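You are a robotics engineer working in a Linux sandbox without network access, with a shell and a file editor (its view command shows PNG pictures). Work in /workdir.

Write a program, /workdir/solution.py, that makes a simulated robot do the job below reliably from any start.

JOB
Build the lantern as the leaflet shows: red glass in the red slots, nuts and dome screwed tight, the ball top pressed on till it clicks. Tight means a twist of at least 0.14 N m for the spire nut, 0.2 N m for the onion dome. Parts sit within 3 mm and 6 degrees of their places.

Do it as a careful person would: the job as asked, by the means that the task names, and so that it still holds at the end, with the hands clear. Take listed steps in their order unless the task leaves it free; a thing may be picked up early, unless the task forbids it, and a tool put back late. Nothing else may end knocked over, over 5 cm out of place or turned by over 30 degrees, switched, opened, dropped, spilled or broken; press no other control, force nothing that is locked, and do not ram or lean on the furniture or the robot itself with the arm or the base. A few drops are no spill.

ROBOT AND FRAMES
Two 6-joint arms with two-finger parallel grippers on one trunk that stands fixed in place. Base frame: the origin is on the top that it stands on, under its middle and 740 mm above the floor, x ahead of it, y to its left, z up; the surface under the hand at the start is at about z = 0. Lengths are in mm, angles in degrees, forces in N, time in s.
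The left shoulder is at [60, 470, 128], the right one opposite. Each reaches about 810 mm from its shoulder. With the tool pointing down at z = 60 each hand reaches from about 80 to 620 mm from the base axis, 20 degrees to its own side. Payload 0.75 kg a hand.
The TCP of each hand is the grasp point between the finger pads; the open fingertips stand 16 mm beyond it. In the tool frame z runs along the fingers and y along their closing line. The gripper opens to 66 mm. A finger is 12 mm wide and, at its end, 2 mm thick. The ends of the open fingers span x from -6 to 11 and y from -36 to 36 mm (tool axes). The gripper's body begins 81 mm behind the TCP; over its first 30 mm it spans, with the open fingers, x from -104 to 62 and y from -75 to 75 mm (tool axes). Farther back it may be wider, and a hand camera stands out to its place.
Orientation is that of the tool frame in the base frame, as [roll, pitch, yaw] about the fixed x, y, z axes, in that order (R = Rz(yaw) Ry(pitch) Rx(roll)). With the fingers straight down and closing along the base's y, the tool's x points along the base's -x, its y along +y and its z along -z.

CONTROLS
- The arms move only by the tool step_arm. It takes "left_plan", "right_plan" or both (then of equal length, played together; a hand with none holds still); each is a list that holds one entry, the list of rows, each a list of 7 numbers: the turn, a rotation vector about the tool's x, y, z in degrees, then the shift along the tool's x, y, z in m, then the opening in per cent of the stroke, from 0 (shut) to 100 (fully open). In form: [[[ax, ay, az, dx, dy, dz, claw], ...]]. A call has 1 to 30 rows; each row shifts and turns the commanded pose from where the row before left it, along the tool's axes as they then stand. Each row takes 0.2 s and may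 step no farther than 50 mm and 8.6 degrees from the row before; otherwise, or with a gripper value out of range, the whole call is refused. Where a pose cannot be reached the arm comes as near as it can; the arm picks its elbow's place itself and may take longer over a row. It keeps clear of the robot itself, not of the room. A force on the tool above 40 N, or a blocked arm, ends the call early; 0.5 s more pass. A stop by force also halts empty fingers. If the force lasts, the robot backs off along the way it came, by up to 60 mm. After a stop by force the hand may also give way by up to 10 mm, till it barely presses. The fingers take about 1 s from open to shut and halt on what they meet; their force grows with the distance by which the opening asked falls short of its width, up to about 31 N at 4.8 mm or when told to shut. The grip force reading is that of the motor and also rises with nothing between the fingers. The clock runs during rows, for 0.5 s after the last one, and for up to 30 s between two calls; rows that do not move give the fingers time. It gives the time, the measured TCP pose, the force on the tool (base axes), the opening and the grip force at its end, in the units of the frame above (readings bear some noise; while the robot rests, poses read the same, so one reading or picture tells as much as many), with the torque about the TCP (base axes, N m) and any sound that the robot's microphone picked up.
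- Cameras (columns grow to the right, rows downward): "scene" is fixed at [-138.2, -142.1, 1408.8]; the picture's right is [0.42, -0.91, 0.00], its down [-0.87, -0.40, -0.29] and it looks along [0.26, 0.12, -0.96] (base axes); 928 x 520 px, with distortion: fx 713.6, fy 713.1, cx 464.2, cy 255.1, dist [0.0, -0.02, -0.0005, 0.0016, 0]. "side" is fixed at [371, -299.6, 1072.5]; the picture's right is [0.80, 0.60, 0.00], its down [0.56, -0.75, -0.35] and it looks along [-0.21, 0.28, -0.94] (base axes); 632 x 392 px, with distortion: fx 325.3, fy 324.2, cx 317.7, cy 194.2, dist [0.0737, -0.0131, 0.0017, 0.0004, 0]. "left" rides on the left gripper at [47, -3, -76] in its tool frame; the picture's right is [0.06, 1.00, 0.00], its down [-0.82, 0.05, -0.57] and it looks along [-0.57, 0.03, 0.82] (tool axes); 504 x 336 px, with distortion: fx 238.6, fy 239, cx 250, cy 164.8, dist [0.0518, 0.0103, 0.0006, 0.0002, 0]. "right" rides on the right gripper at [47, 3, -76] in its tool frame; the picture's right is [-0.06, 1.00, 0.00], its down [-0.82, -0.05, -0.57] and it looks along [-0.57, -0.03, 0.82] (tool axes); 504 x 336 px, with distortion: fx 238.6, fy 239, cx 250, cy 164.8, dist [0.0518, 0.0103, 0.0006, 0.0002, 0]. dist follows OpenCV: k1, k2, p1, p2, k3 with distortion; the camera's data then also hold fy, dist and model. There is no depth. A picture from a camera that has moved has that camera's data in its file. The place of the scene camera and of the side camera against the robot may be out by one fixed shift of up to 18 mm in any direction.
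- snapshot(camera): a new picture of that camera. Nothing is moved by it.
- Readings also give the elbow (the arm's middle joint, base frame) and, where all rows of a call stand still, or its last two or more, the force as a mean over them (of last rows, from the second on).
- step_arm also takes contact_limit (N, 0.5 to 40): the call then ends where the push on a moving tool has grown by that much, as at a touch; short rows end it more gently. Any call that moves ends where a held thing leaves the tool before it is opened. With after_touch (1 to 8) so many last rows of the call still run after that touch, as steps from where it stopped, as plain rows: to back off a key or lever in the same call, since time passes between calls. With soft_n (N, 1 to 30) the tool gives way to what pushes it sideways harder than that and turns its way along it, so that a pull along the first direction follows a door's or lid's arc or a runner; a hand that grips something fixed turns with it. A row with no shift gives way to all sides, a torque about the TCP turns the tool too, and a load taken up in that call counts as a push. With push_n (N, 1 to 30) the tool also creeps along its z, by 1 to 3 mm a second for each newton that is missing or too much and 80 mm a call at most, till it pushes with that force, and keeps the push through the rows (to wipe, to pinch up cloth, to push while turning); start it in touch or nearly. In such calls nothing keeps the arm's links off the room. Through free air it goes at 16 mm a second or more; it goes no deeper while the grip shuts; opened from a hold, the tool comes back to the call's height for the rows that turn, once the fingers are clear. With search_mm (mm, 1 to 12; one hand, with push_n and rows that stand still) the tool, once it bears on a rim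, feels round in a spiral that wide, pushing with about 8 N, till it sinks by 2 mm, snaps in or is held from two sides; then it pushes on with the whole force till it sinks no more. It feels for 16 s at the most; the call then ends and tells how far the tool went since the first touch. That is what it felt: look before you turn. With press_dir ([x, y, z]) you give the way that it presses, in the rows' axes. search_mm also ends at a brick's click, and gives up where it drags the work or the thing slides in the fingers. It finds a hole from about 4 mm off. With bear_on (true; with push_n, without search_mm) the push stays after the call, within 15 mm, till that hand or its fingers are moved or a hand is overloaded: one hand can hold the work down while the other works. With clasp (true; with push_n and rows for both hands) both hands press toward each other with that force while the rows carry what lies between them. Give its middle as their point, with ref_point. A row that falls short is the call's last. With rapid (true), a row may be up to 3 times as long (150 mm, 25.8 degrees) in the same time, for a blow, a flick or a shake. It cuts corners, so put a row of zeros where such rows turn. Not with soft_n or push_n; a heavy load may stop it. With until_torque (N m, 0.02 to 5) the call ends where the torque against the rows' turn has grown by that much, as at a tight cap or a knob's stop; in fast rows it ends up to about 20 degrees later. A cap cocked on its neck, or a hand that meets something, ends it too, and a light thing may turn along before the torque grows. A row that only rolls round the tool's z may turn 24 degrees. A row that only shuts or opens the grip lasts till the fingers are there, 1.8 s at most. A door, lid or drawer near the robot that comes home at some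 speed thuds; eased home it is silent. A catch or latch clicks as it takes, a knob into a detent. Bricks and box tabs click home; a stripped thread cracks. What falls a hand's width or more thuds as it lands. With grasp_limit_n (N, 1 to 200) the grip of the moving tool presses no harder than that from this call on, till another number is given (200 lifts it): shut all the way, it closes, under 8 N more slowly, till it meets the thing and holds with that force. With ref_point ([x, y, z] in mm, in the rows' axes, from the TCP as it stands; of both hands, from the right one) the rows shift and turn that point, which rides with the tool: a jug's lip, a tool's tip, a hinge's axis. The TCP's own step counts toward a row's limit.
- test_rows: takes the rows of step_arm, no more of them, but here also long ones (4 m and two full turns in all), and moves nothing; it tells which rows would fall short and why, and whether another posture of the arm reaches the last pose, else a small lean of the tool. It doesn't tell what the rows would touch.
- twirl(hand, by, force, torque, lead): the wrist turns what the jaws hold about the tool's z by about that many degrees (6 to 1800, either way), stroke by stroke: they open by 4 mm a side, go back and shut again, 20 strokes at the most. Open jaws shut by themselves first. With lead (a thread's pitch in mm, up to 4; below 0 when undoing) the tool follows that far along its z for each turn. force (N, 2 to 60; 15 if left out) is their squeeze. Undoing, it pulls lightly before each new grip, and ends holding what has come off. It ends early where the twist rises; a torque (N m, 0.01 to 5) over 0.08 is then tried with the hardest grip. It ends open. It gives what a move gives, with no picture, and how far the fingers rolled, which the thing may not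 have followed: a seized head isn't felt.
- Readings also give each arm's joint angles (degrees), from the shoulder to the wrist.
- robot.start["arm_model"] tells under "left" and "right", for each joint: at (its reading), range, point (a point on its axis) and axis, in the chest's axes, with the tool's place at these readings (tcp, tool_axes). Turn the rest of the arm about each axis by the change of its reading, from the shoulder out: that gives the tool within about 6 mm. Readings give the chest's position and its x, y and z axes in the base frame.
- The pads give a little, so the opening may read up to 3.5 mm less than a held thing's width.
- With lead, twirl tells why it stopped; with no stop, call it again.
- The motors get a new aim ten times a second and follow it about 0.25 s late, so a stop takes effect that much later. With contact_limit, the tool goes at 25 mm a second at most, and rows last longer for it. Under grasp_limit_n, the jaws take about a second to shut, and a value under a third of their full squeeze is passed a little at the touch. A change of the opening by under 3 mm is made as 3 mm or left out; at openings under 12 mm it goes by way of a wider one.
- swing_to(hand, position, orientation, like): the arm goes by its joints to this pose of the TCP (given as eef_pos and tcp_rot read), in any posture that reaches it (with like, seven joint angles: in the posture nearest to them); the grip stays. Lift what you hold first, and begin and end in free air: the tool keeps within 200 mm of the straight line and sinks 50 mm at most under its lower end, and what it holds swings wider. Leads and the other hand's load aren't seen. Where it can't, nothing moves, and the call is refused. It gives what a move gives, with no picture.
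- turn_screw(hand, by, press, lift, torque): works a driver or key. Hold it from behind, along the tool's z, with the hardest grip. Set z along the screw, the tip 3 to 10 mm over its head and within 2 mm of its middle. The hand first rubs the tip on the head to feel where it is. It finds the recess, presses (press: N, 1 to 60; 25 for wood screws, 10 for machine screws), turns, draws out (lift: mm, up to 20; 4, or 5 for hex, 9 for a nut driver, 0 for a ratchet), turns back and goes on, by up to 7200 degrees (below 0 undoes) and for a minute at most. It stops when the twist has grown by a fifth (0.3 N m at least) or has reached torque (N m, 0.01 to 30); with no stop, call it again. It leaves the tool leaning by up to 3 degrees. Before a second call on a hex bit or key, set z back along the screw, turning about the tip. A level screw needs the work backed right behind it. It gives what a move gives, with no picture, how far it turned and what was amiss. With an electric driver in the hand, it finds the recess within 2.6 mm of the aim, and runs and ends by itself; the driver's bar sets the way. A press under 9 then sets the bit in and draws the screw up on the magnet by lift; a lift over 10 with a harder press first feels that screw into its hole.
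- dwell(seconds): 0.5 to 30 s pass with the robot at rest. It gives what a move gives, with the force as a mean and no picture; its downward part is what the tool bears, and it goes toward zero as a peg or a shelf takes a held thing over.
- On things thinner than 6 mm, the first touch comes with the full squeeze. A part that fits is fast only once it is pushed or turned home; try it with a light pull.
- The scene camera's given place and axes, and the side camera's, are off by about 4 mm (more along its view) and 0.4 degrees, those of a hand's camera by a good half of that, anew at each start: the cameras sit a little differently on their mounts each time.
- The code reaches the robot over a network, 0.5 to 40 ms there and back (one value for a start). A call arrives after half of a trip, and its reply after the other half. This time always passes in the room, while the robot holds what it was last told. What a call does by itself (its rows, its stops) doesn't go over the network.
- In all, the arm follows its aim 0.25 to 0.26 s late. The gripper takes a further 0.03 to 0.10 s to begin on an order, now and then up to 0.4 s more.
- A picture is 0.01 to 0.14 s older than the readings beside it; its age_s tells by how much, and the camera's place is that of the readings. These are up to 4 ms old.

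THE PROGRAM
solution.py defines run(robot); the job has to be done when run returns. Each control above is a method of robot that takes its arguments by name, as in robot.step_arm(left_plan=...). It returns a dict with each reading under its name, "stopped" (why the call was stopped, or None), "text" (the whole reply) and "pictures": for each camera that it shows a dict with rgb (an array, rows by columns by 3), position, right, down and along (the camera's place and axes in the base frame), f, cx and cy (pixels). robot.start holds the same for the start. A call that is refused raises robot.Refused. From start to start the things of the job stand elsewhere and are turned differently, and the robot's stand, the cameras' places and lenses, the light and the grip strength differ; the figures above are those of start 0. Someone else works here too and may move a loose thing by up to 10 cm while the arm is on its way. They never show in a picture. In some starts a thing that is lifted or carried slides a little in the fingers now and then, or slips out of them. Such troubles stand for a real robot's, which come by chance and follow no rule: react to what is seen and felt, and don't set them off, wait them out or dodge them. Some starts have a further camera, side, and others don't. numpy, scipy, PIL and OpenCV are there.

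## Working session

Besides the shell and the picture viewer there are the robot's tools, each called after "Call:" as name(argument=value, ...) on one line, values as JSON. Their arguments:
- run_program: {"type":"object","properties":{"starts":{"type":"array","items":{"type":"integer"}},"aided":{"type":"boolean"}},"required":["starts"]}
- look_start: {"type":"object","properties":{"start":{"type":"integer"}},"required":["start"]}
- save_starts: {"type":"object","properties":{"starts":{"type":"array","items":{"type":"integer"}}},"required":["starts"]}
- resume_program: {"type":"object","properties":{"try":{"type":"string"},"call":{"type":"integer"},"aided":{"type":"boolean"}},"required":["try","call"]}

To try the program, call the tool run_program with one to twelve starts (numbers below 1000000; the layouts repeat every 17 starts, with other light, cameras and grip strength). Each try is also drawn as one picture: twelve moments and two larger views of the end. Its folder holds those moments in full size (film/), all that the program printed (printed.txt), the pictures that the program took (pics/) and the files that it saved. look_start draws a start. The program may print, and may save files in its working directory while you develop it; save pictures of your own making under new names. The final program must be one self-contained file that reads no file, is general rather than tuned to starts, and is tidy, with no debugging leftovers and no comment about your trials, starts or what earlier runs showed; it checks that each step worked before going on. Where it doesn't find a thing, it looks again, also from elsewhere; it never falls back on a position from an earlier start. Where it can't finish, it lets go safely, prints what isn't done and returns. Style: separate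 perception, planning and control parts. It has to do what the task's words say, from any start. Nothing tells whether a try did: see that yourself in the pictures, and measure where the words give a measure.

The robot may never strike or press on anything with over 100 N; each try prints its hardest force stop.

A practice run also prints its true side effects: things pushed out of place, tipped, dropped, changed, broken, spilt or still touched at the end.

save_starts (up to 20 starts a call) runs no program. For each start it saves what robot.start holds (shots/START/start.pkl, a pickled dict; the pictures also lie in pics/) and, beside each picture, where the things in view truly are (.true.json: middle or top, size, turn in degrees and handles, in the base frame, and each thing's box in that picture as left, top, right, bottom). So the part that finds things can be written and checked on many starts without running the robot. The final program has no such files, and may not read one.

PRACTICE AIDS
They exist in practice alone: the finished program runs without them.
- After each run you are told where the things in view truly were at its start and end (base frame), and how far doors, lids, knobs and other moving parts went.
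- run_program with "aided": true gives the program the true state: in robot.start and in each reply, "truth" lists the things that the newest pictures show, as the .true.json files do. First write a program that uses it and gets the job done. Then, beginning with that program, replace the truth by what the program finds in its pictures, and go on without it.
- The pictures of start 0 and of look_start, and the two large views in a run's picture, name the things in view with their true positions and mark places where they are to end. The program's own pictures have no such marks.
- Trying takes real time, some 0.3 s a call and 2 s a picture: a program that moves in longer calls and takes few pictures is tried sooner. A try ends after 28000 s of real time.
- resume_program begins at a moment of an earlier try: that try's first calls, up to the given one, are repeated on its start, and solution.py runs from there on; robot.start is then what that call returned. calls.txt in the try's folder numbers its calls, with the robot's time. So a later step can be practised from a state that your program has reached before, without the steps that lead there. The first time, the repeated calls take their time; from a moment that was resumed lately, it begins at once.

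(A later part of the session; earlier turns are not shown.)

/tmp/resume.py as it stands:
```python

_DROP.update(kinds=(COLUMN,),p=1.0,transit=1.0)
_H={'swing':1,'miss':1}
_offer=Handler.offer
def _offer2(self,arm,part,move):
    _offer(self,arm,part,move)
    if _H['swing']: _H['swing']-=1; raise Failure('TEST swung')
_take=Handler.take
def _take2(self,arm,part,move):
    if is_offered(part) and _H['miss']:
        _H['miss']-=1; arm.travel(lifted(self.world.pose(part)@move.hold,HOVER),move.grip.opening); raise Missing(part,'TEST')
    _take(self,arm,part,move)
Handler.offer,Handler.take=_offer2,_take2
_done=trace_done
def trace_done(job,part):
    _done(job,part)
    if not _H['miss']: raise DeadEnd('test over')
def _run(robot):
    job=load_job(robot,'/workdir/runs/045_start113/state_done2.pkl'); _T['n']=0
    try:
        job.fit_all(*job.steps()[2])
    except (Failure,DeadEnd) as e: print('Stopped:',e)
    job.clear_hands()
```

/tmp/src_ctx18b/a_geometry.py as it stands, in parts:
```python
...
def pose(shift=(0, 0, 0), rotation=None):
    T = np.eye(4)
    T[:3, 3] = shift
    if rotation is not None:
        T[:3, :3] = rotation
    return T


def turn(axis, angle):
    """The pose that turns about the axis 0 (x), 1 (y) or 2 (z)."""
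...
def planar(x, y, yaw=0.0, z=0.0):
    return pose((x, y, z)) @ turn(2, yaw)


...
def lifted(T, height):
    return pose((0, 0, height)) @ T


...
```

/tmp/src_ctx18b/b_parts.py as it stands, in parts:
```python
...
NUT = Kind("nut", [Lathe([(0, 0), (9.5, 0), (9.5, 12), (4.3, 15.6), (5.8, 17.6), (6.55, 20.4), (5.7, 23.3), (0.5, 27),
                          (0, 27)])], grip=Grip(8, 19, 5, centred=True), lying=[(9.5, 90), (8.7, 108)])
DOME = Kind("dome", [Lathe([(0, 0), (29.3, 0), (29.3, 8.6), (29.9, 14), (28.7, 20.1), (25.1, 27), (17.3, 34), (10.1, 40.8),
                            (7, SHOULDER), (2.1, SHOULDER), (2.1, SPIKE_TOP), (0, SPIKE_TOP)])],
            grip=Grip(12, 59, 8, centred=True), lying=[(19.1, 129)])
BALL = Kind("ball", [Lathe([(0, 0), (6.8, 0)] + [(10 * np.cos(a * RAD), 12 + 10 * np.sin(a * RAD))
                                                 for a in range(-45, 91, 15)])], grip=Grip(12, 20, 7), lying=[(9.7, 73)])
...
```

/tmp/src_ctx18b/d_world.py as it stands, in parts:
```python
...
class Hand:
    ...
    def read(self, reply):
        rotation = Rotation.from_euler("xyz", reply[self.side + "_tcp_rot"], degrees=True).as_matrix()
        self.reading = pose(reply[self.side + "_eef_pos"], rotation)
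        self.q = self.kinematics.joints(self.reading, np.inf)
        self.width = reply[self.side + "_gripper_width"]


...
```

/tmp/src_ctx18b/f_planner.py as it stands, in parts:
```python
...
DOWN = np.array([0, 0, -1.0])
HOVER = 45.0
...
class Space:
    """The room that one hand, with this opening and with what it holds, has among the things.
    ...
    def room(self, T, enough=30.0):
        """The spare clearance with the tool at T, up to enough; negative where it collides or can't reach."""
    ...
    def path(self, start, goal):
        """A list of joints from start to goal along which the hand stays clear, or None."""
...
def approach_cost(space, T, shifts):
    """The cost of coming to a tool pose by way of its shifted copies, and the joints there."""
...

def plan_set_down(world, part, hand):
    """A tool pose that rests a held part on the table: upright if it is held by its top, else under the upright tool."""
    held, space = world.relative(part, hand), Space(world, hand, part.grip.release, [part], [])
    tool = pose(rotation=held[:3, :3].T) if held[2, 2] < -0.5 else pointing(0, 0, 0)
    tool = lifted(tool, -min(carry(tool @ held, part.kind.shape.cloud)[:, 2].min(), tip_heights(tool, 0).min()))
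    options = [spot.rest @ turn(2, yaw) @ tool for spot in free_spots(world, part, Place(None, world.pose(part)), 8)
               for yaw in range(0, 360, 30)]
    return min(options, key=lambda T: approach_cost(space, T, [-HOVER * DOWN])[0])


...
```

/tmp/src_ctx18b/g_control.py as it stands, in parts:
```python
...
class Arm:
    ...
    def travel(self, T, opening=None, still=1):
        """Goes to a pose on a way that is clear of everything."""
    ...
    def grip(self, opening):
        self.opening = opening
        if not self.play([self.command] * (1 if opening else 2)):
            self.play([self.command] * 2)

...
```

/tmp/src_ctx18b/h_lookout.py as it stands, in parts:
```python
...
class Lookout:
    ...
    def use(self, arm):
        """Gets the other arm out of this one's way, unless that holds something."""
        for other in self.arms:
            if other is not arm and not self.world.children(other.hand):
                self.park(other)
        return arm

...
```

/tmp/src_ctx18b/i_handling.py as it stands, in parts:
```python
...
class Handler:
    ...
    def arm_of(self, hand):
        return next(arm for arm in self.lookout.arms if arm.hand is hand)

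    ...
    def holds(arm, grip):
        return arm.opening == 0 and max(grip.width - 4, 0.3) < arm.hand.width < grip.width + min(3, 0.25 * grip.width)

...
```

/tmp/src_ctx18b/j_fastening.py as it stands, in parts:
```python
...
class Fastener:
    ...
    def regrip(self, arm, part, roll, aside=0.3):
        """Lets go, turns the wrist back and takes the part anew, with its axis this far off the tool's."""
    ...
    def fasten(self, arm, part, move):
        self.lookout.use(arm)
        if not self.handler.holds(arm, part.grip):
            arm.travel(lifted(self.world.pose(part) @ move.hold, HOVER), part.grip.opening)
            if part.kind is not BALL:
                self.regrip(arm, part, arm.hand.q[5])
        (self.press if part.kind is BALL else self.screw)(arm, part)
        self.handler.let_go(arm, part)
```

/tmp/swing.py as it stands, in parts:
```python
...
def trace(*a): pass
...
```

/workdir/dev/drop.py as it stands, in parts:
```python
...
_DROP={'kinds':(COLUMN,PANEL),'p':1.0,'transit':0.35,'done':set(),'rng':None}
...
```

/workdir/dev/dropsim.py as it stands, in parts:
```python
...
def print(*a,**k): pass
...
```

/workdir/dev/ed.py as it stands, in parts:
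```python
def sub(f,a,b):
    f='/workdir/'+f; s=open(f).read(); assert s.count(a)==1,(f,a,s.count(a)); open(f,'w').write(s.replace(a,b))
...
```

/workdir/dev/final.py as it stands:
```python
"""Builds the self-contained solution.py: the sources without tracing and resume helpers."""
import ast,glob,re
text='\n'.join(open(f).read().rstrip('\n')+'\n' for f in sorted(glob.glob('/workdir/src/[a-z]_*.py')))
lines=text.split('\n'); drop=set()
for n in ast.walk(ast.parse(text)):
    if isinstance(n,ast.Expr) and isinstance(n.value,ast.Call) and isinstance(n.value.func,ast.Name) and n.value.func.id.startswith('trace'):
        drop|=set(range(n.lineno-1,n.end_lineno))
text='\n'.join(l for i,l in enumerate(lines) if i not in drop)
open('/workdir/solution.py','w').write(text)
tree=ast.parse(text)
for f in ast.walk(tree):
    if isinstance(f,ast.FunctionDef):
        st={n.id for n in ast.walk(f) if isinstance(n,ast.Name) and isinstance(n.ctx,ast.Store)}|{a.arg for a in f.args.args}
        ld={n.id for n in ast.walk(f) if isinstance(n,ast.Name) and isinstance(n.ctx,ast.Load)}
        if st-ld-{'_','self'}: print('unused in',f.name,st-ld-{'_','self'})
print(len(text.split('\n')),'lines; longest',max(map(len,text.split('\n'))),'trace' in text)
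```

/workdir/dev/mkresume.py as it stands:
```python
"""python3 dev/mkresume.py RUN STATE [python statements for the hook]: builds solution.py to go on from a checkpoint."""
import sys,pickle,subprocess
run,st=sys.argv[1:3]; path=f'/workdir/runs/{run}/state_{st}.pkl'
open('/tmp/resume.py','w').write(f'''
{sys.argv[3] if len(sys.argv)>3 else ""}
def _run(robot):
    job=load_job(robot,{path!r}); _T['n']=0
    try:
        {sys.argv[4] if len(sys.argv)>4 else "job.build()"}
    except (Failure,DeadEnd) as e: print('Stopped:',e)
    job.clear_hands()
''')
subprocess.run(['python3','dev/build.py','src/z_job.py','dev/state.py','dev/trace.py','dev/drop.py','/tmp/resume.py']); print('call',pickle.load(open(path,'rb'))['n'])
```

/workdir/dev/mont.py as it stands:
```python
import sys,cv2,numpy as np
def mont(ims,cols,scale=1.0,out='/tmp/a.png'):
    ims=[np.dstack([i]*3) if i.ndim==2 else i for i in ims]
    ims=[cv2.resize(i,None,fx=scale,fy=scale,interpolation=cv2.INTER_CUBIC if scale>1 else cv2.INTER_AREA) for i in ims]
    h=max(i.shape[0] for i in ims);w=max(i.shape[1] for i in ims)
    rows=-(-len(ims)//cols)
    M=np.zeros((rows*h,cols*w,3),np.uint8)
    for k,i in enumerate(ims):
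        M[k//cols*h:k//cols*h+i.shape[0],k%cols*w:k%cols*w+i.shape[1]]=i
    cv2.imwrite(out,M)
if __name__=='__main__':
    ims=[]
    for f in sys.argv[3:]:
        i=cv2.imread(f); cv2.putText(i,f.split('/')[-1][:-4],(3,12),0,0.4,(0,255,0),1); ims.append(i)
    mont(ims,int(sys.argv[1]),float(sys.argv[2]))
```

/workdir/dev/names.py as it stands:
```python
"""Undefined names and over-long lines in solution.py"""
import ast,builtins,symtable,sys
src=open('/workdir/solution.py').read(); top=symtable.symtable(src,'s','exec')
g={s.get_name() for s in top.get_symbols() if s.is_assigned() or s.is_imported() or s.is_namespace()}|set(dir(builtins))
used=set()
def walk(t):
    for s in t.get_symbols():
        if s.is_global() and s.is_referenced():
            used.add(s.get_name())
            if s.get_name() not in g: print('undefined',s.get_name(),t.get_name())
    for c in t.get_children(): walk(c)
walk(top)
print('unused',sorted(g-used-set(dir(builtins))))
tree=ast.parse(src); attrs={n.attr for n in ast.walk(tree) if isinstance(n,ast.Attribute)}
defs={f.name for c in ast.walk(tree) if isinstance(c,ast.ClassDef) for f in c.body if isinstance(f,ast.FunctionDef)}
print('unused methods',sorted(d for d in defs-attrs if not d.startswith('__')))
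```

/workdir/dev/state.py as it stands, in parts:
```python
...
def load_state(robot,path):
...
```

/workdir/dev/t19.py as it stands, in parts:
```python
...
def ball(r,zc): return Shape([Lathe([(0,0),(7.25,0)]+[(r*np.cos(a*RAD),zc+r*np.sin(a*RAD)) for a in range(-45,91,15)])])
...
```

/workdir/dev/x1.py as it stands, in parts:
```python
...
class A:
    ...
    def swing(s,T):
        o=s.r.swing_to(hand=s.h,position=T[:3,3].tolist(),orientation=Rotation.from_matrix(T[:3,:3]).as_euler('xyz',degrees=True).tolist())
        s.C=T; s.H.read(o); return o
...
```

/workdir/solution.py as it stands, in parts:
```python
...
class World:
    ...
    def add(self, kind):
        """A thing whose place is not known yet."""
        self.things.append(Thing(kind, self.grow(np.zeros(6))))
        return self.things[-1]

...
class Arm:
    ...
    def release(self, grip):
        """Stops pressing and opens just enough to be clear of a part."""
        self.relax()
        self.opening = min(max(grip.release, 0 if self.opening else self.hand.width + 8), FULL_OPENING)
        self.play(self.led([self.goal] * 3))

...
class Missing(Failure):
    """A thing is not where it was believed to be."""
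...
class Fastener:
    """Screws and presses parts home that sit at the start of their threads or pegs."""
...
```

View /tmp/ends.png

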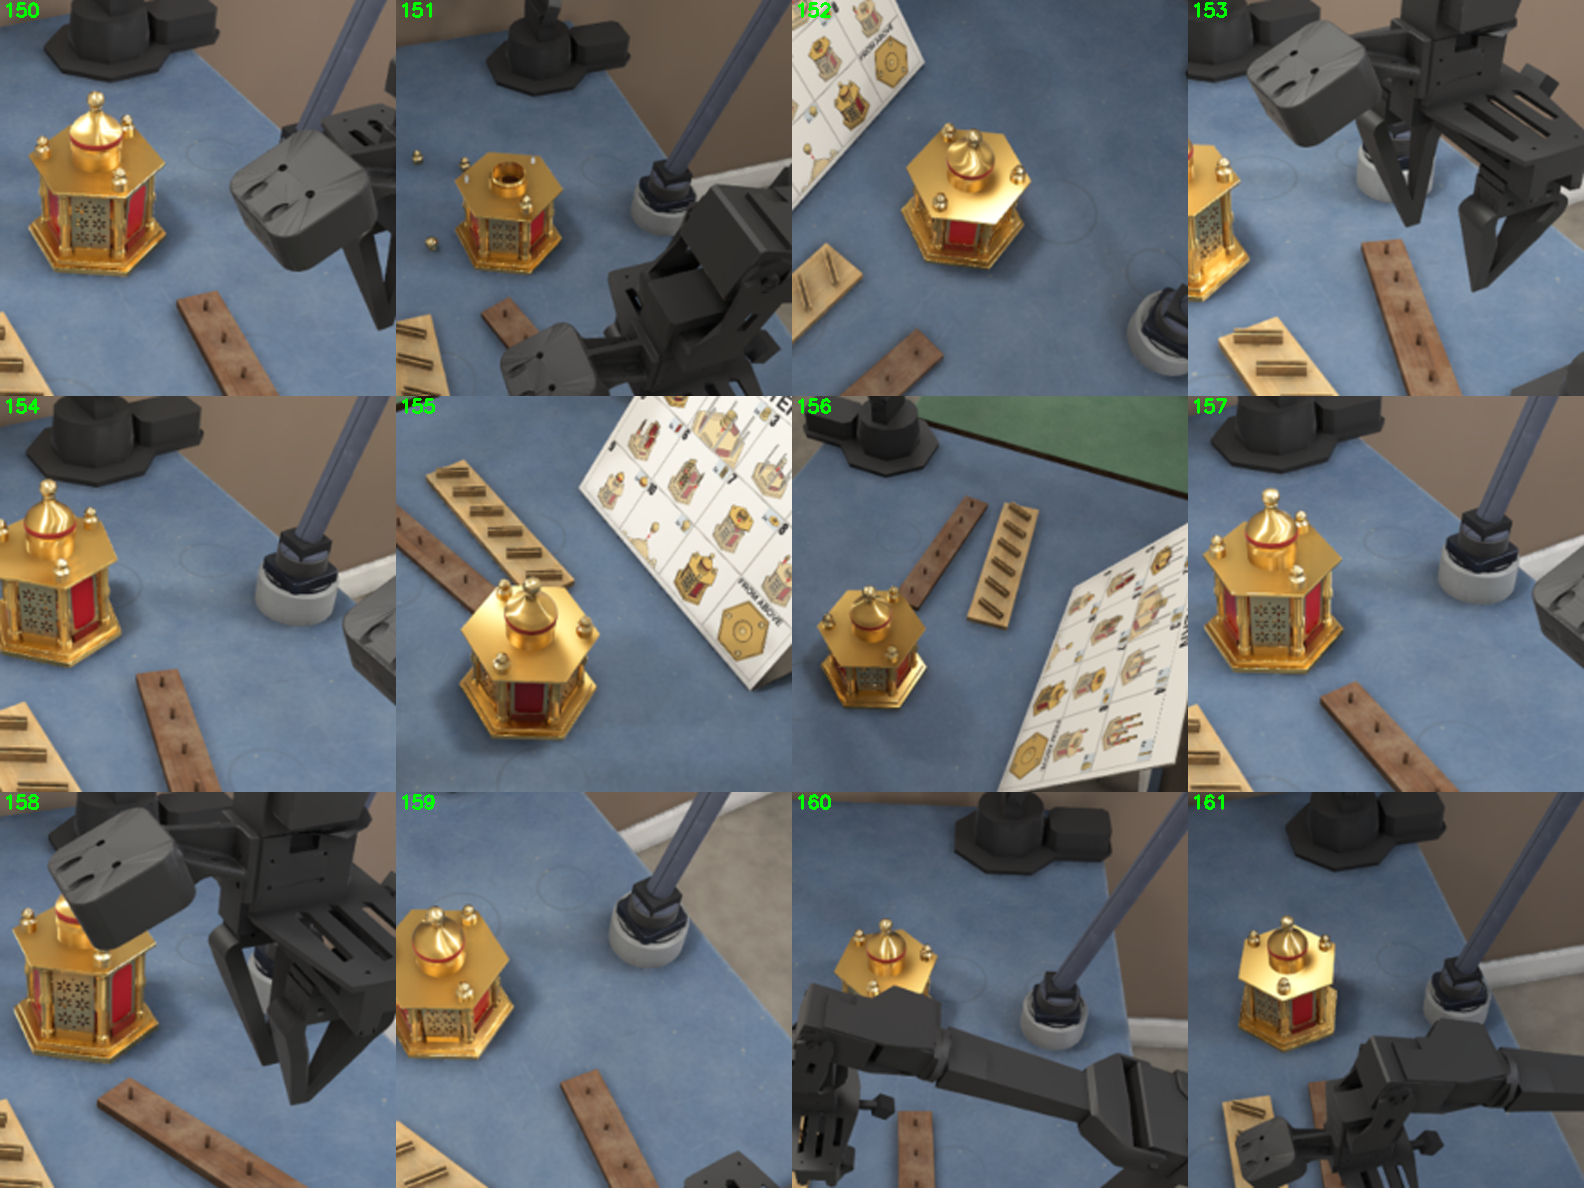

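View /tmp/a.png

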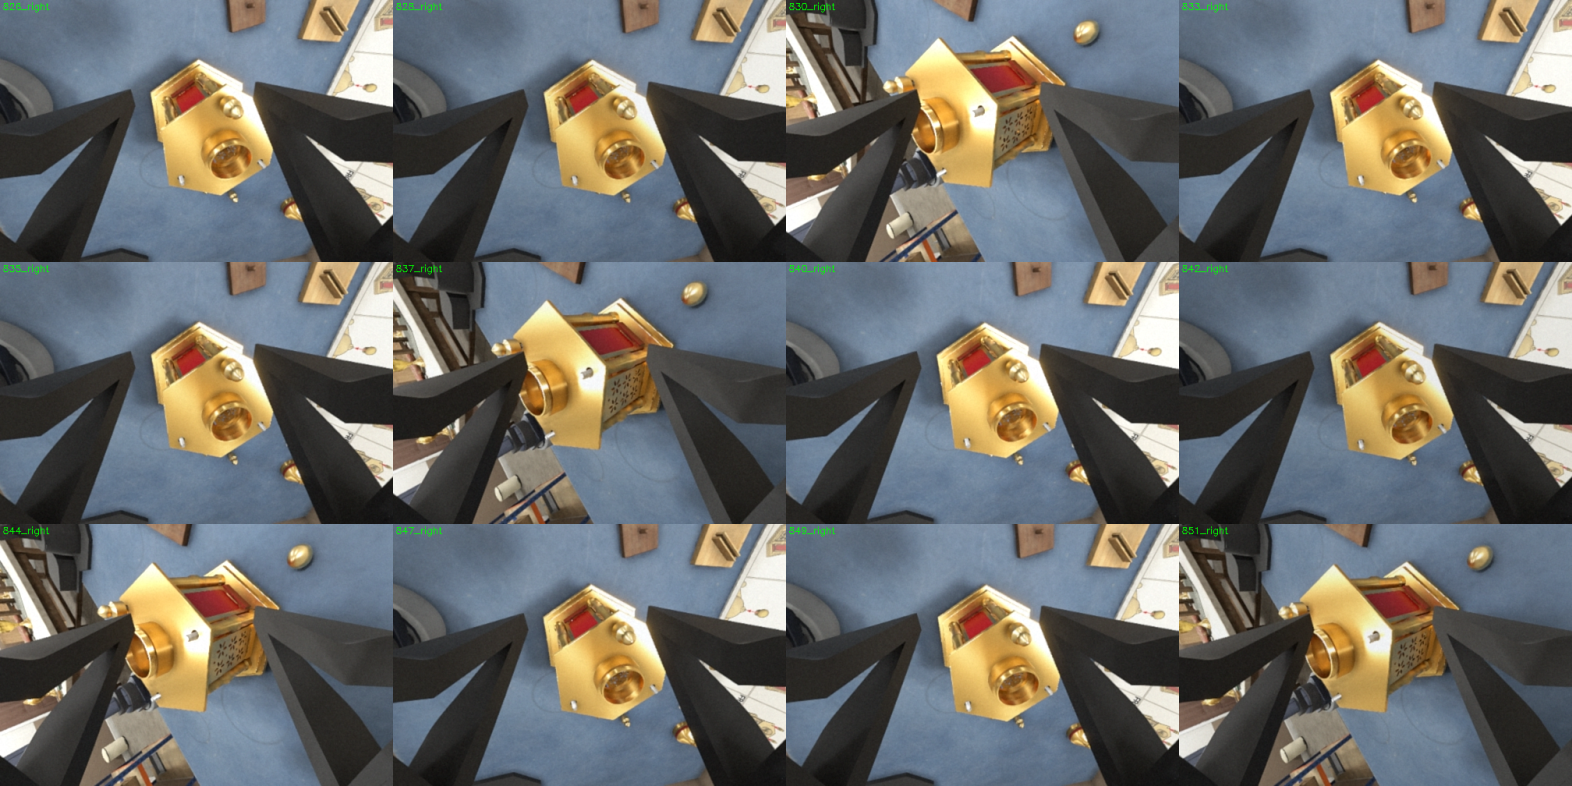

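```bash
cd /workdir && export OMP_NUM_THREADS=1 OPENBLAS_NUM_THREADS=1 && sed -n 660,712p runs/054_start151/calls.txt | tr '\n' ';'; echo; python3 - <<'E'
import json,glob,os,numpy as np,re,sys,cv2
np.set_printoptions(precision=2,suppress=True)
fs=sorted(glob.glob('/workdir/runs/054_start151/pics/*.json'),key=lambda f:int(os.path.basename(f).split('_')[0]))[-50:-38]
for f in fs:
    d=json.load(open(f))
    p,r,dn,a=[np.array(d[k]) for k in('position','right','down','along')]
    s=1 if 'left' in f else -1
    Rc=np.array([[0.06*s,1,0],[-0.82,0.05*s,-0.57],[-0.57,0.03*s,0.82]]).T
    R=np.array([r,dn,a]).T@Rc.T
    print(os.path.basename(f),'tcp',p-R@np.array([47,-3*s,-76]),'z',R[:,2],'x',R[:,0])
os.system('python3 dev/mont.py 4 0.78 '+' '.join(f[:-5]+'.png' for f in fs))
E
ls -d runs/*_start{15,32,49,66,83,100,117,134} 2>/dev/null; cat > /tmp/reach.py <<'E'
exec(open('/tmp/swing.py').read().split("def cases")[0])
def trace_exits(*a): pass
L,_=load_state(None,'/workdir/runs/045_start117/state_done16.pkl'); W=L.world
nut=next(t for t in W.things if t.kind is NUT and t.fitted); print(W.pose(nut)[:3,3])
for side,h in W.hands.items():
    sp=Space(W,h,41,[],[])
    for H in (0,20,28,36,45):
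        print(side,H,[round(float(sp.room(lifted(planar(249,41,y,W.pose(nut)[2,3]+2.6)@NUT.grip.pose(),H))),0) for y in range(0,360,45)])
E
python3 /tmp/reach.py
```

```text
660 851.4 s step_arm;661 852.2 s step_arm;662 852.9 s step_arm;663 853.8 s step_arm;664 854.5 s step_arm;665 856.6 s step_arm;666 857.4 s step_arm;667 859.5 s step_arm;668 859.5 s snapshot;669 860.6 s step_arm;670 865.0 s step_arm;671 865.7 s step_arm;672 865.7 s snapshot;673 866.1 s snapshot;674 867.1 s step_arm;675 867.9 s step_arm;676 868.6 s step_arm;677 869.3 s step_arm;678 870.0 s step_arm;679 870.8 s step_arm;680 871.7 s step_arm;681 872.4 s step_arm;682 876.5 s step_arm;683 877.4 s step_arm;684 878.4 s step_arm;685 879.3 s step_arm;686 880.2 s step_arm;687 881.3 s step_arm;688 884.8 s step_arm;689 884.8 s snapshot;690 885.9 s step_arm;691 886.6 s step_arm;692 887.7 s step_arm;693 889.6 s step_arm;694 891.7 s step_arm;695 892.9 s step_arm;696 896.4 s step_arm;697 896.4 s snapshot;698 897.3 s step_arm;699 898.6 s step_arm;700 899.7 s step_arm;701 900.7 s step_arm;702 902.2 s step_arm;703 902.2 s snapshot;704 904.8 s step_arm;705 904.8 s snapshot;706 906.2 s step_arm;707 908.8 s step_arm;708 908.8 s snapshot;709 911.5 s step_arm;710 911.5 s snapshot;711 918.6 s step_arm;712 919.9 s step_arm;
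689_right.json tcp [258.77 -20.46 179.17] z [-0.03 -0.01 -1.  ] x [-0.38 -0.92  0.03]
692_right.json tcp [ 104.99 -111.54   63.94] z [-0.03 -0.01 -1.  ] x [-0.25 -0.97  0.02]
695_right.json tcp [ 105.78 -112.26   28.31] z [-0.02 -0.   -1.  ] x [-0.26 -0.97  0.01]
706_right.json tcp [251.06  36.   154.86] z [-0.04  0.   -1.  ] x [-0.37 -0.93  0.02]
719_right.json tcp [249.73  35.84 143.36] z [-0.04  0.   -1.  ] x [-0.37 -0.93  0.01]
723_left.json tcp [356.82  77.12 131.61] z [-0.64 -0.26 -0.72] x [-0.34  0.94 -0.03]
724_right.json tcp [251.03  37.76 155.62] z [-0.06 -0.03 -1.  ] x [-0.37 -0.93  0.05]
740_right.json tcp [249.45  34.23 140.26] z [-0.08 -0.04 -0.99] x [ 0.6   0.8  -0.08]
748_right.json tcp [249.36  34.55 142.89] z [-0.04 -0.   -1.  ] x [ 0.6   0.8  -0.02]
755_right.json tcp [260.05  22.72 214.11] z [-0.15  0.23 -0.96] x [0.76 0.65 0.04]
757_right.json tcp [210.86 -39.68 184.9 ] z [ 0.19  0.09 -0.98] x [ 0.97 -0.18  0.18]
760_right.json tcp [237.25  49.2  212.54] z [ 0.19  0.09 -0.98] x [0.74 0.64 0.21]
runs/025_start32
runs/029_start49
runs/036_start66
runs/039_start83
runs/040_start83
runs/042_start100
runs/045_start117
runs/046_start134
[239.56  33.84 115.51]
left 0 [2.0, 4.0, 0.0, -2.0, 3.0, 4.0, 1.0, -2.0]
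left 20 [6.0, 11.0, 4.0, 2.0, 6.0, 11.0, 4.0, 2.0]
left 28 [8.0, 11.0, 7.0, 6.0, 8.0, 11.0, 7.0, 6.0]
left 36 [13.0, 14.0, 13.0, 13.0, 13.0, 14.0, 13.0, 13.0]
left 45 [22.0, 22.0, 22.0, 22.0, 22.0, 22.0, 22.0, 22.0]
right 0 [2.0, 4.0, 0.0, -2.0, 3.0, 4.0, 1.0, -2.0]
right 20 [6.0, 11.0, 4.0, 2.0, 6.0, 11.0, 4.0, 2.0]
right 28 [8.0, 11.0, 7.0, 6.0, 8.0, 11.0, 7.0, 6.0]
right 36 [13.0, 14.0, 13.0, 13.0, 13.0, 14.0, 13.0, 13.0]
right 45 [-inf, -inf, -inf, -inf, -inf, -inf, -inf, -inf]
```

View /tmp/a.png

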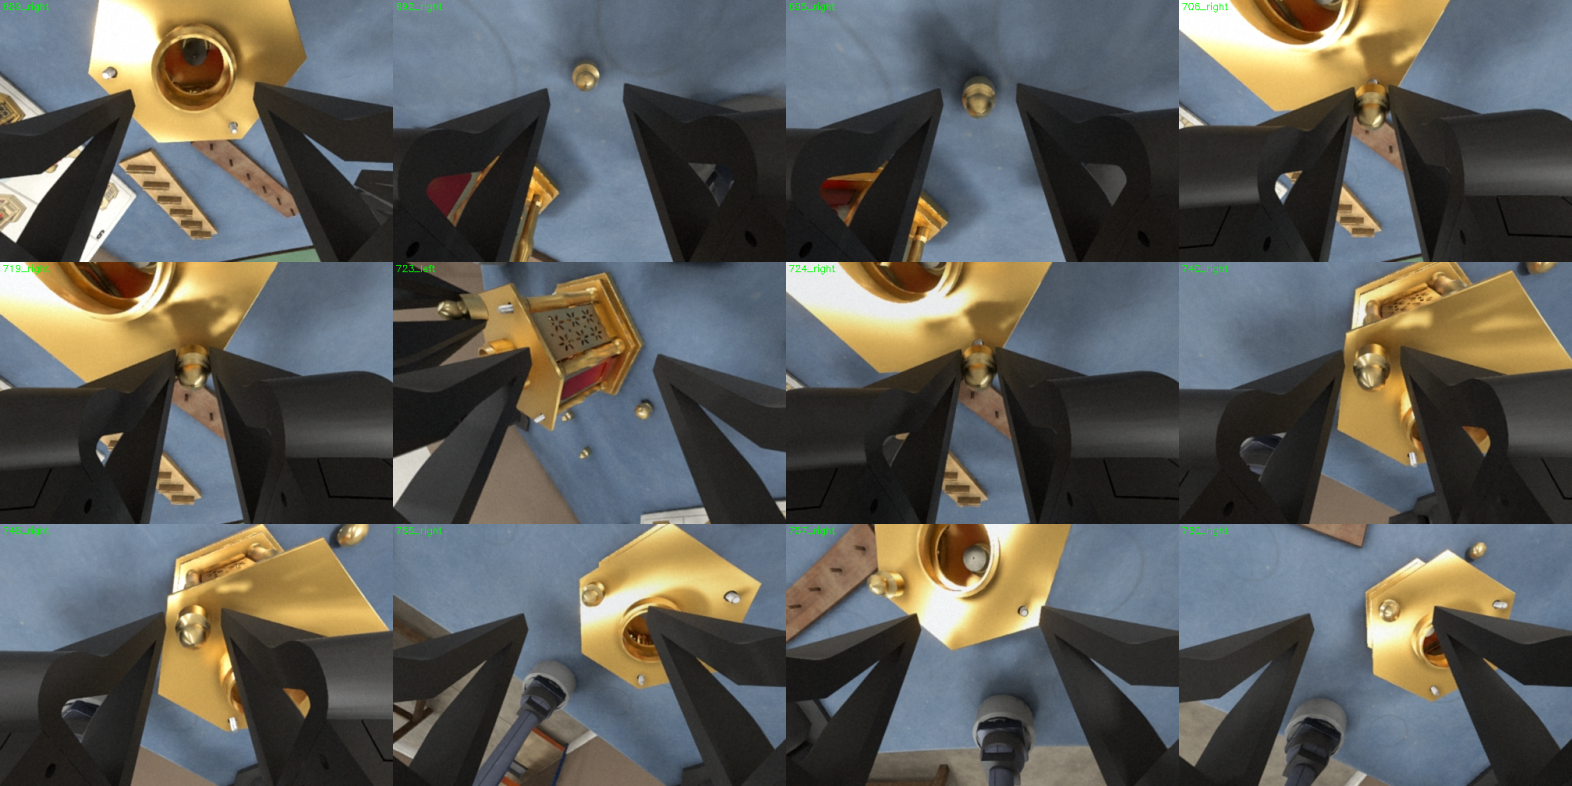

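```bash
cd /workdir && export OMP_NUM_THREADS=1 OPENBLAS_NUM_THREADS=1 && python3 - <<'E'
exec(open('/workdir/dev/ed.py').read())
sub('src/f_planner.py','''def plan_set_down(world, part, hand):
''','''def plan_finish(world, part, hold):
    """The hand that best takes up a part that isn't fast yet, and its pose over the part, as high as it reaches."""
    options = []
    for hand in world.hands.values():
        space = Space(world, hand, part.grip.opening, [part], [])
        for height, yaw in itertools.product((HOVER, 36, 28), range(0, 360, 15)):
            T = world.pose(part) @ turn(2, yaw) @ hold
            options.append((approach_cost(space, T, [-height * DOWN])[0] + (HOVER - height) / 5, hand, lifted(T, height)))
    return min(options, key=lambda option: option[0])[1:]


def plan_set_down(world, part, hand):
''')
sub('src/j_fastening.py','''        self.lookout.use(arm)
        if not self.handler.holds(arm, part.grip):
            arm.travel(lifted(self.world.pose(part) @ move.hold, HOVER), part.grip.opening)
            if part.kind is not BALL:
                self.regrip(arm, part, arm.hand.q[5])
''','''        """Screws or presses a part home; one that has been let go is taken up again by the hand that is better placed."""
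        if self.handler.holds(arm, part.grip):
            self.lookout.use(arm)
        else:
            move.hand, hover = plan_finish(self.world, part, move.hold)
            trace("finish", move.hand.side, (hover - self.world.pose(part) @ move.hold)[:3, 3], hover[:3, 2])
            arm = self.lookout.use(self.handler.arm_of(move.hand))
            arm.travel(hover, part.grip.opening)
            if part.kind is not BALL:
                self.regrip(arm, part, arm.hand.q[5])
''')
E
grep -E "CHECKPOINT done1[4-9]|CHECKPOINT done20| move (nut|dome|ball)" runs/045_start117/trace.txt | cut -c1-130
cat > /tmp/fin.py <<'E'
exec(open('/tmp/swing.py').read().split("def cases")[0])
import time
for run in sorted(glob.glob('/workdir/runs/04[25]_start*/state_done20.pkl')):
    L,_=load_state(None,run); W=L.world; out=[]
    fit=[t for t in W.things if t.kind in (NUT,DOME,BALL)]
    for t in fit:
        hide=[u for u in fit if (t.kind is NUT and u.kind is not NUT) or (t.kind is DOME and u.kind is BALL)]
        for u in hide: u.lost=True
        for tilt in ((0,10,20,-20,28) if t.kind is BALL else (0,)):
            h,T=plan_finish(W,t,t.grip.pose(0,tilt)); sp=Space(W,h,t.grip.opening,[],[])
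            out.append(f"{t.kind.name}{tilt or ''}:{h.side[0]}{(T-W.pose(t)@t.grip.pose(0,tilt))[2,3]:.0f}/{sp.room(T):.0f}")
        for u in hide: u.lost=False
    print(run.split('/')[3],*out,flush=True)
E
time python3 /tmp/fin.py
```

```text
[156 260s] move nut right 8.47 tilt 52.00 grip 8 19 5 direct False [ 290.   -200.      1.98]
[562 702s] CHECKPOINT done14 call 562
[562 702s] move nut right 9.67 tilt 52.00 grip 8 19 5 direct False [ 110.   -110.      1.98]
[587 742s] move nut right 8.12 tilt 42.00 grip 8 19 5 direct False [ 380.   -245.      0.33]
[631 804s] CHECKPOINT done15 call 631
[631 804s] move nut right 5.73 tilt 0.00 grip 8 19 5 direct True [252.87  37.42 116.31]
[654 838s] move nut right 11.14 tilt 58.00 grip 8 19 5 direct False [ 110.   -110.      2.94]
[677 879s] move nut right 5.54 tilt 0.00 grip 8 19 5 direct True [252.92  36.75 116.33]
[817 1046s] CHECKPOINT done16 call 817
[817 1046s] move nut right 4.65 tilt 0.00 grip 8 19 5 direct True [311.   -46.01 116.42]
[919 1171s] CHECKPOINT done17 call 919
[919 1171s] move nut right 4.02 tilt 0.00 grip 8 19 5 direct True [204.06 -69.   116.28]
[1024 1298s] CHECKPOINT done18 call 1024
[1024 1298s] move dome right 3.25 tilt 0.00 grip 12 59 8 direct True [252.15 -29.26 134.58]
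[1107 1380s] CHECKPOINT done19 call 1107
[1107 1380s] move ball right 3.79 tilt 20.00 grip 12 20 7 direct True [252.17 -29.39 182.56]
[1132 1412s] CHECKPOINT done20 call 1132
042_start100 dome:r45/13 ball:r45/26 ball10:r45/26 ball20:l45/24 ball-20:r45/24 ball28:l45/21 nut:r45/19 nut:l45/19 nut:r45/19
042_start101 dome:r36/10 ball:l45/-inf ball10:r45/26 ball20:r45/24 ball-20:l45/24 ball28:r45/21 nut:r36/14 nut:r45/19 nut:l45/19
042_start102 dome:l45/13 ball:l45/-inf ball10:l45/26 ball20:l45/24 ball-20:l45/24 ball28:l45/21 nut:r45/19 nut:l45/19 nut:l45/19
042_start103 dome:r45/13 ball:r45/26 ball10:r45/26 ball20:r45/24 ball-20:r45/24 ball28:r45/21 nut:r45/19 nut:r45/19 nut:r45/19
042_start92 dome:r45/13 ball:r45/26 ball10:r45/26 ball20:l45/24 ball-20:r45/24 ball28:l45/21 nut:r45/19 nut:l45/19 nut:r45/19
042_start93 dome:r45/14 ball:r45/26 ball10:r45/26 ball20:r45/24 ball-20:r45/24 ball28:l45/21 nut:l45/19 nut:r45/19 nut:r45/19
042_start94 dome:l45/13 ball:l45/26 ball10:l45/26 ball20:r45/24 ball-20:l45/24 ball28:r45/21 nut:r45/15 nut:r45/19 nut:l45/19
042_start95 dome:r45/14 ball:r45/26 ball10:r45/26 ball20:l45/24 ball-20:r45/24 ball28:l45/21 nut:l45/19 nut:r45/19 nut:r45/19
042_start96 dome:r45/14 ball:r45/26 ball10:r45/26 ball20:r45/24 ball-20:r45/24 ball28:l45/21 nut:r45/19 nut:r45/19 nut:l45/19
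042_start97 dome:r45/14 ball:r45/27 ball10:r45/26 ball20:r45/24 ball-20:r45/24 ball28:r45/21 nut:l45/19 nut:r45/19 nut:r45/19
042_start98 dome:r45/13 ball:r45/26 ball10:r45/26 ball20:r45/24 ball-20:r45/24 ball28:r45/21 nut:r45/19 nut:r45/19 nut:r45/19
042_start99 dome:r45/14 ball:r45/26 ball10:r45/26 ball20:r45/24 ball-20:r45/24 ball28:r45/21 nut:r45/19 nut:l45/19 nut:r45/19
045_start108 dome:r45/13 ball:r45/26 ball10:r45/26 ball20:r45/24 ball-20:r45/24 ball28:r45/21 nut:r45/19 nut:l45/19 nut:r45/19
045_start113 dome:r45/14 ball:r45/26 ball10:r45/26 ball20:r45/24 ball-20:r45/24 ball28:l45/21 nut:l45/19 nut:r45/19 nut:r45/19
045_start116 dome:r45/13 ball:r45/26 ball10:r45/26 ball20:r45/24 ball-20:r45/24 ball28:r45/21 nut:r45/19 nut:l45/19 nut:r45/19
045_start117 dome:r45/14 ball:r45/26 ball10:r45/26 ball20:r45/24 ball-20:r45/24 ball28:r45/21 nut:r45/19 nut:l45/19 nut:r45/19
045_start118 dome:r36/10 ball:l45/-inf ball10:r45/26 ball20:r45/24 ball-20:l45/24 ball28:r45/21 nut:l45/19 nut:r45/19 nut:r45/19
045_start119 dome:l45/14 ball:l28/12 ball10:l45/26 ball20:l45/24 ball-20:l45/24 ball28:l45/21 nut:r45/19 nut:l45/19 nut:l45/19
045_start120 dome:r45/14 ball:r45/26 ball10:r45/26 ball20:r45/24 ball-20:r45/24 ball28:r45/21 nut:r45/19 nut:r45/19 nut:r45/19
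045_start121 dome:r45/14 ball:r45/26 ball10:r45/26 ball20:l45/24 ball-20:r45/24 ball28:l45/21 nut:l45/19 nut:r45/19 nut:r45/19
045_start122 dome:r45/14 ball:r45/26 ball10:r45/26 ball20:r45/24 ball-20:r45/24 ball28:l45/21 nut:r45/19 nut:r45/19 nut:l45/19
045_start123 dome:r45/13 ball:r45/26 ball10:r45/26 ball20:r45/24 ball-20:r45/24 ball28:r45/21 nut:l45/19 nut:r45/19 nut:r45/19
045_start124 dome:r45/14 ball:r45/26 ball10:r45/26 ball20:l45/24 ball-20:r45/24 ball28:l45/21 nut:l45/19 nut:r45/19 nut:r45/19
045_start125 dome:r45/13 ball:r45/26 ball10:r45/26 ball20:r45/24 ball-20:r45/24 ball28:r45/21 nut:r45/19 nut:l45/19 nut:r45/19
real	0m44.068s
user	0m43.864s
sys	0m0.039s
```

```bash
cd /workdir && export OMP_NUM_THREADS=1 OPENBLAS_NUM_THREADS=1 && cat > /tmp/hook.py <<'E'
_DROP['p']=0
_H=set()
_regrip=Fastener.regrip
def _regrip2(self,arm,part,roll,aside=0.3):
    h=_regrip(self,arm,part,roll,aside)
    if part.kind not in _H: _H.add(part.kind); arm.release(part.grip); raise Missing(part,'TEST')
    return h
_press=Fastener.press
def _press2(self,arm,ball):
    if BALL not in _H: _H.add(BALL); arm.release(ball.grip); raise Missing(ball,'TEST')
    _press(self,arm,ball)
Fastener.regrip,Fastener.press=_regrip2,_press2
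E
python3 dev/mkresume.py 045_start117 done15 "$(cat /tmp/hook.py)" "S=job.steps(); job.fit_all(S[6][0],S[6][1][:1] if 0 else [max(S[6][1],key=lambda p:p.pose(job.world)[1,3])]); job.fit_all(*S[7]); job.fit_all(*S[8])"; python3 -c "import ast;ast.parse(open('solution.py').read())"
```

```text
call 631
```

Call:
resume_program(try="045_start117", call=631)

```text
start 117: the program ran to its end; ended at 1333 s after 398 calls; force stops 0; side effects: none; picture: runs/055_start117/film.png
truly, at the start (base frame, mm): lantern base middle [257.0, -23.0, 63.0], turned -83.0 degrees; candle socket middle [428.0, -263.0, 14.0], turned -56.0 degrees; short candle middle [445.0, -93.0, 29.0], turned 45.0 degrees; lantern column middle [228.0, 368.0, 60.0], turned -72.0 degrees; pierced brass panel middle [447.0, 373.0, 59.0], turned -31.0 degrees; lantern column middle [244.0, 320.0, 60.0], turned -72.0 degrees; red glass panel middle [445.0, 223.0, 59.0], turned -31.0 degrees; lantern column middle [260.0, 273.0, 60.0], turned -72.0 degrees; pierced brass panel middle [446.0, 323.0, 59.0], turned -31.0 degrees; lantern column middle [275.0, 225.0, 60.0], turned -72.0 degrees; red glass panel middle [444.0, 173.0, 59.0], turned -31.0 degrees; lantern column middle [291.0, 178.0, 60.0], turned -72.0 degrees; pierced brass panel middle [445.0, 273.0, 59.0], turned -31.0 degrees; lantern column middle [307.0, 130.0, 60.0], turned -72.0 degrees; red glass panel middle [443.0, 123.0, 59.0], turned -31.0 degrees; lantern roof middle [165.0, -303.0, 14.0], turned -85.0 degrees
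truly, at the end (base frame, mm): lantern base middle [256.0, -22.0, 63.0], turned -83.0 degrees; candle socket middle [256.0, -23.0, 30.0], turned 39.0 degrees; short candle middle [255.0, -23.0, 57.0], turned 68.0 degrees; lantern column middle [248.0, 39.0, 64.0], turned -114.0 degrees; pierced brass panel middle [278.0, 27.0, 63.0], turned -23.0 degrees; lantern column middle [199.0, 2.0, 64.0], turned -98.0 degrees; red glass panel middle [223.0, 20.0, 63.0], turned -143.0 degrees; lantern column middle [306.0, 15.0, 64.0], turned -98.0 degrees; pierced brass panel middle [203.0, -28.0, 63.0], turned -83.0 degrees; lantern column middle [207.0, -60.0, 64.0], turned -59.0 degrees; red glass panel middle [309.0, -16.0, 63.0], turned -83.0 degrees; lantern column middle [314.0, -47.0, 64.0], turned -83.0 degrees; pierced brass panel middle [289.0, -65.0, 63.0], turned -143.0 degrees; lantern column middle [264.0, -84.0, 64.0], turned -84.0 degrees; red glass panel middle [236.0, -72.0, 63.0], turned -23.0 degrees; lantern roof middle [256.0, -22.0, 126.0], turned -84.0 degrees
troubles 5 | [397 1329s] CHECKPOINT done18 call 397 | [398 1333s] real 740.09 cpu 66.31 MB 184
```

```bash
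cd /workdir && grep -vE " (settle|fit|held|sink|review|CHECKPOINT|run|patches) " runs/055_start117/trace.txt | cut -c1-150
```

```text
[0 0s] move nut right 5.73 tilt 0.00 grip 8 19 5 direct True [252.87  37.42 116.31]
[8 814s] gripped nut 17.70 32.70 [0.6, 4.1, 9.1]
[9 815s] lifted 17.70 [ 106.93 -110.22   22.99]
[11 818s] PRINT Trouble: the right arm was stopped on its way.
[11 818s] TROUBLE the right arm was stopped on its way [ 131.51 -175.91  251.67] ['_insert2', 'insert', 'bring', '_travel2', 'travel', 'follow'] 
[23 837s] identify [ 118.81 -120.42   10.  ] [('nut', (1.21), 0), ('nut', (1.01), 0), ('nut', (0.82), 1)]
[23 837s] move nut right 13.94 tilt 90.00 grip 8 19 5 direct False [ 138.46 -123.98    9.5 ]
[34 860s] gripped nut 17.70 33.10 [0.1, 8.8, 3.8]
[35 861s] lifted 17.70 [ 123.08 -128.51   45.47]
[45 874s] placed nut [-0.05  7.6   3.82  8.74  0.02 -0.  ]
[45 874s] move nut right 10.36 tilt 52.00 grip 8 19 5 direct False [ 125.   -125.      1.98]
[50 891s] PRINT Trouble: the nut is not where it was.
[50 891s] TROUBLE the nut is not where it was [ 121.21 -130.34    9.5 ] ['take', 'observe_loose'] 
[61 911s] identify [ 125.06 -130.65   10.  ] [('nut', (1.23), 0), ('nut', (1.08), 0), ('nut', (0.91), 1)]
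[61 911s] move nut right 13.52 tilt 90.00 grip 8 19 5 direct False [ 138.46 -123.98    9.5 ]
[70 933s] gripped nut 17.70 33.00 [-1.6, 0.8, 6.2]
[71 934s] lifted 17.70 [ 135.87 -131.92   45.78]
[83 945s] placed nut [0.02 5.55 2.83 5.83 0.03 0.  ]
[83 945s] move nut right 11.73 tilt 52.00 grip 8 19 5 direct False [ 125.   -125.      1.98]
[92 974s] gripped nut 17.70 33.00 [-0.1, 1.8, 5.7]
[93 975s] lifted 17.70 [ 133.1  -130.35   34.29]
[106 989s] placed nut [-2.05 -0.36  0.06 -0.03 -0.03 -0.01]
[106 989s] move nut right 5.57 tilt 0.00 grip 8 19 5 direct True [252.61  36.81 116.45]
[114 1001s] gripped nut 17.70 33.20 [1.3, 3.8, 10.1]
[115 1002s] lifted 17.70 [ 126.8  -125.88   24.09]
[136 1025s] regrip 4.79 [ 0.43 -0.05 18.1 ]
[137 1026s] PRINT Trouble: the nut is not TEST.
[137 1026s] TROUBLE the nut is not TEST [252.65  36.82 134.74] ['fasten', 'screw', '_regrip2'] 
[142 1032s] finish left [ 0.  0. 45.] [-0.01 -0.   -1.  ]
[150 1048s] regrip 5.68 [ 0.07 -1.12 18.89]
[160 1060s] regrip 4.89 [-0.6   0.93 22.1 ]
[168 1072s] regrip 3.68 [ 0.57  0.68 17.89]
[175 1083s] regrip 3.01 [ 0.75  0.76 21.98]
[183 1095s] regrip 2.47 [ 0.88  0.98 19.09]
[191 1107s] regrip 1.58 [-0.6   0.68 19.34]
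[198 1118s] regrip 0.78 [ 0.2   0.79 19.22]
[209 1128s] regrip -1.13 [ 3.09 -0.04 18.33]
[213 1132s] tighten [0.24 0.29 0.25] 17.70
[215 1134s] DONE 16 nut [252.27  37.44 128.79] 
[215 1134s] move dome right 3.83 tilt 0.00 grip 12 59 8 direct True [260.4  -23.57 134.61]
[224 1147s] gripped dome 57.90 33.00 [0.3, -0.1, 7.9]
[225 1148s] lifted 57.90 [ 557.57 -321.08   32.9 ]
[254 1178s] regrip 2.50 [ 0.55  0.73 19.21]
[255 1179s] PRINT Trouble: the dome is not TEST.
[255 1179s] TROUBLE the dome is not TEST [260.83 -23.12 164.85] ['fasten', 'screw', '_regrip2'] 
[260 1186s] finish right [ 0.  0. 45.] [ 0.01 -0.   -1.  ]
[266 1195s] regrip 2.42 [ 0.42  0.24 20.16]
[282 1212s] regrip 1.67 [ 0.18  0.06 21.63]
[296 1223s] regrip 1.04 [ 2.07  0.33 21.3 ]
[313 1236s] tighten [0.09 0.09 0.05 0.08 0.09 0.11 0.05 0.08 0.05 0.09 0.07 0.06 0.08 0.07 0.06 0.06] 57.90
[318 1243s] regrip 0.84 [ 0.79  0.08 20.45]
[333 1255s] regrip 0.36 [ 1.42  0.41 20.55]
[336 1257s] tighten [0.36 0.46] 57.60
[338 1260s] DONE 17 dome [259.48 -24.28 162.63] 
[338 1260s] move ball right 3.79 tilt 20.00 grip 12 20 7 direct True [259.38 -24.28 182.63]
[350 1274s] gripped ball 17.70 33.20 [-5.9, -4.8, 1.5]
[351 1276s] lifted 17.70 [381.9  -36.32  32.57]
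[360 1287s] rocked 1.50 4.21
[362 1290s] rocked 3.00 4.61
[365 1295s] watcher [ 89.88 139.55  53.65] [ 0.11 -0.99  0.  ]
[380 1309s] PRINT Trouble: the ball is not TEST.
[380 1309s] TROUBLE the ball is not TEST [259.27 -24.3  195.09] ['fasten', '_press2'] 
[385 1314s] finish right [-0.27 -0.44 45.  ] [ 0.14  0.32 -0.94]
[393 1325s] REPLY step_arm heard: snap
[394 1326s] push 16 snap 12.60
[397 1329s] DONE 18 ball [259.36 -23.68 193.84] 
[398 1333s] real 740.09 cpu 66.31 MB 184
```

```bash
cd /workdir && export OMP_NUM_THREADS=1 OPENBLAS_NUM_THREADS=1 && python3 dev/final.py && python3 dev/names.py && python3 -c "import solution" && cp solution.py /tmp/clean_056.py && wc solution.py && diff /tmp/clean_054.py solution.py
```

```text
2889 lines; longest 127 False
unused ['finger_solids', 'run']
unused methods []
  2888  18154 149519 solution.py
1526a1527,1537
> def plan_finish(world, part, hold):
>     """The hand that best takes up a part that isn't fast yet, and its pose over the part, as high as it reaches."""
>     options = []
>     for hand in world.hands.values():
>         space = Space(world, hand, part.grip.opening, [part], [])
>         for height, yaw in itertools.product((HOVER, 36, 28), range(0, 360, 15)):
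>             T = world.pose(part) @ turn(2, yaw) @ hold
>             options.append((approach_cost(space, T, [-height * DOWN])[0] + (HOVER - height) / 5, hand, lifted(T, height)))
>     return min(options, key=lambda option: option[0])[1:]
> 
> 
2644,2646c2655,2661
<         self.lookout.use(arm)
<         if not self.handler.holds(arm, part.grip):
<             arm.travel(lifted(self.world.pose(part) @ move.hold, HOVER), part.grip.opening)
---
>         """Screws or presses a part home; one that has been let go is taken up again by the hand that is better placed."""
>         if self.handler.holds(arm, part.grip):
>             self.lookout.use(arm)
>         else:
>             move.hand, hover = plan_finish(self.world, part, move.hold)
>             arm = self.lookout.use(self.handler.arm_of(move.hand))
>             arm.travel(hover, part.grip.opening)
```

```bash
cd /workdir && grep -n "finger_solids" solution.py src/*.py | head; grep -n -i "trial\|debug\|start [0-9]\|TODO\|open(" solution.py | head -20
```

```text
solution.py:380:def finger_solids(side):
solution.py:385:FINGERS = {side: Shape(finger_solids(side)) for side in (-1, 1)}
src/b_parts.py:125:def finger_solids(side):
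src/b_parts.py:130:FINGERS = {side: Shape(finger_solids(side)) for side in (-1, 1)}
715:        trial = copy.copy(self)
716:        trial.x, trial.P, trial.things = self.x.copy(), self.P.copy(), list(self.things)
717:        return trial
1131:    trial, scores = world.copy(), []
1132:    thing = trial.add(kind)
1133:    trial.put(thing, None, T, level_spread(T, 2, 10))
1135:        fit = trial.fit(view, thing)
1137:            trial.absorb(view, thing, fit)
1138:        share = overlap(trial, view, kind.shape, trial.pose(thing), [thing])
1140:    return np.mean(scores or 0), trial.pose(thing)
```

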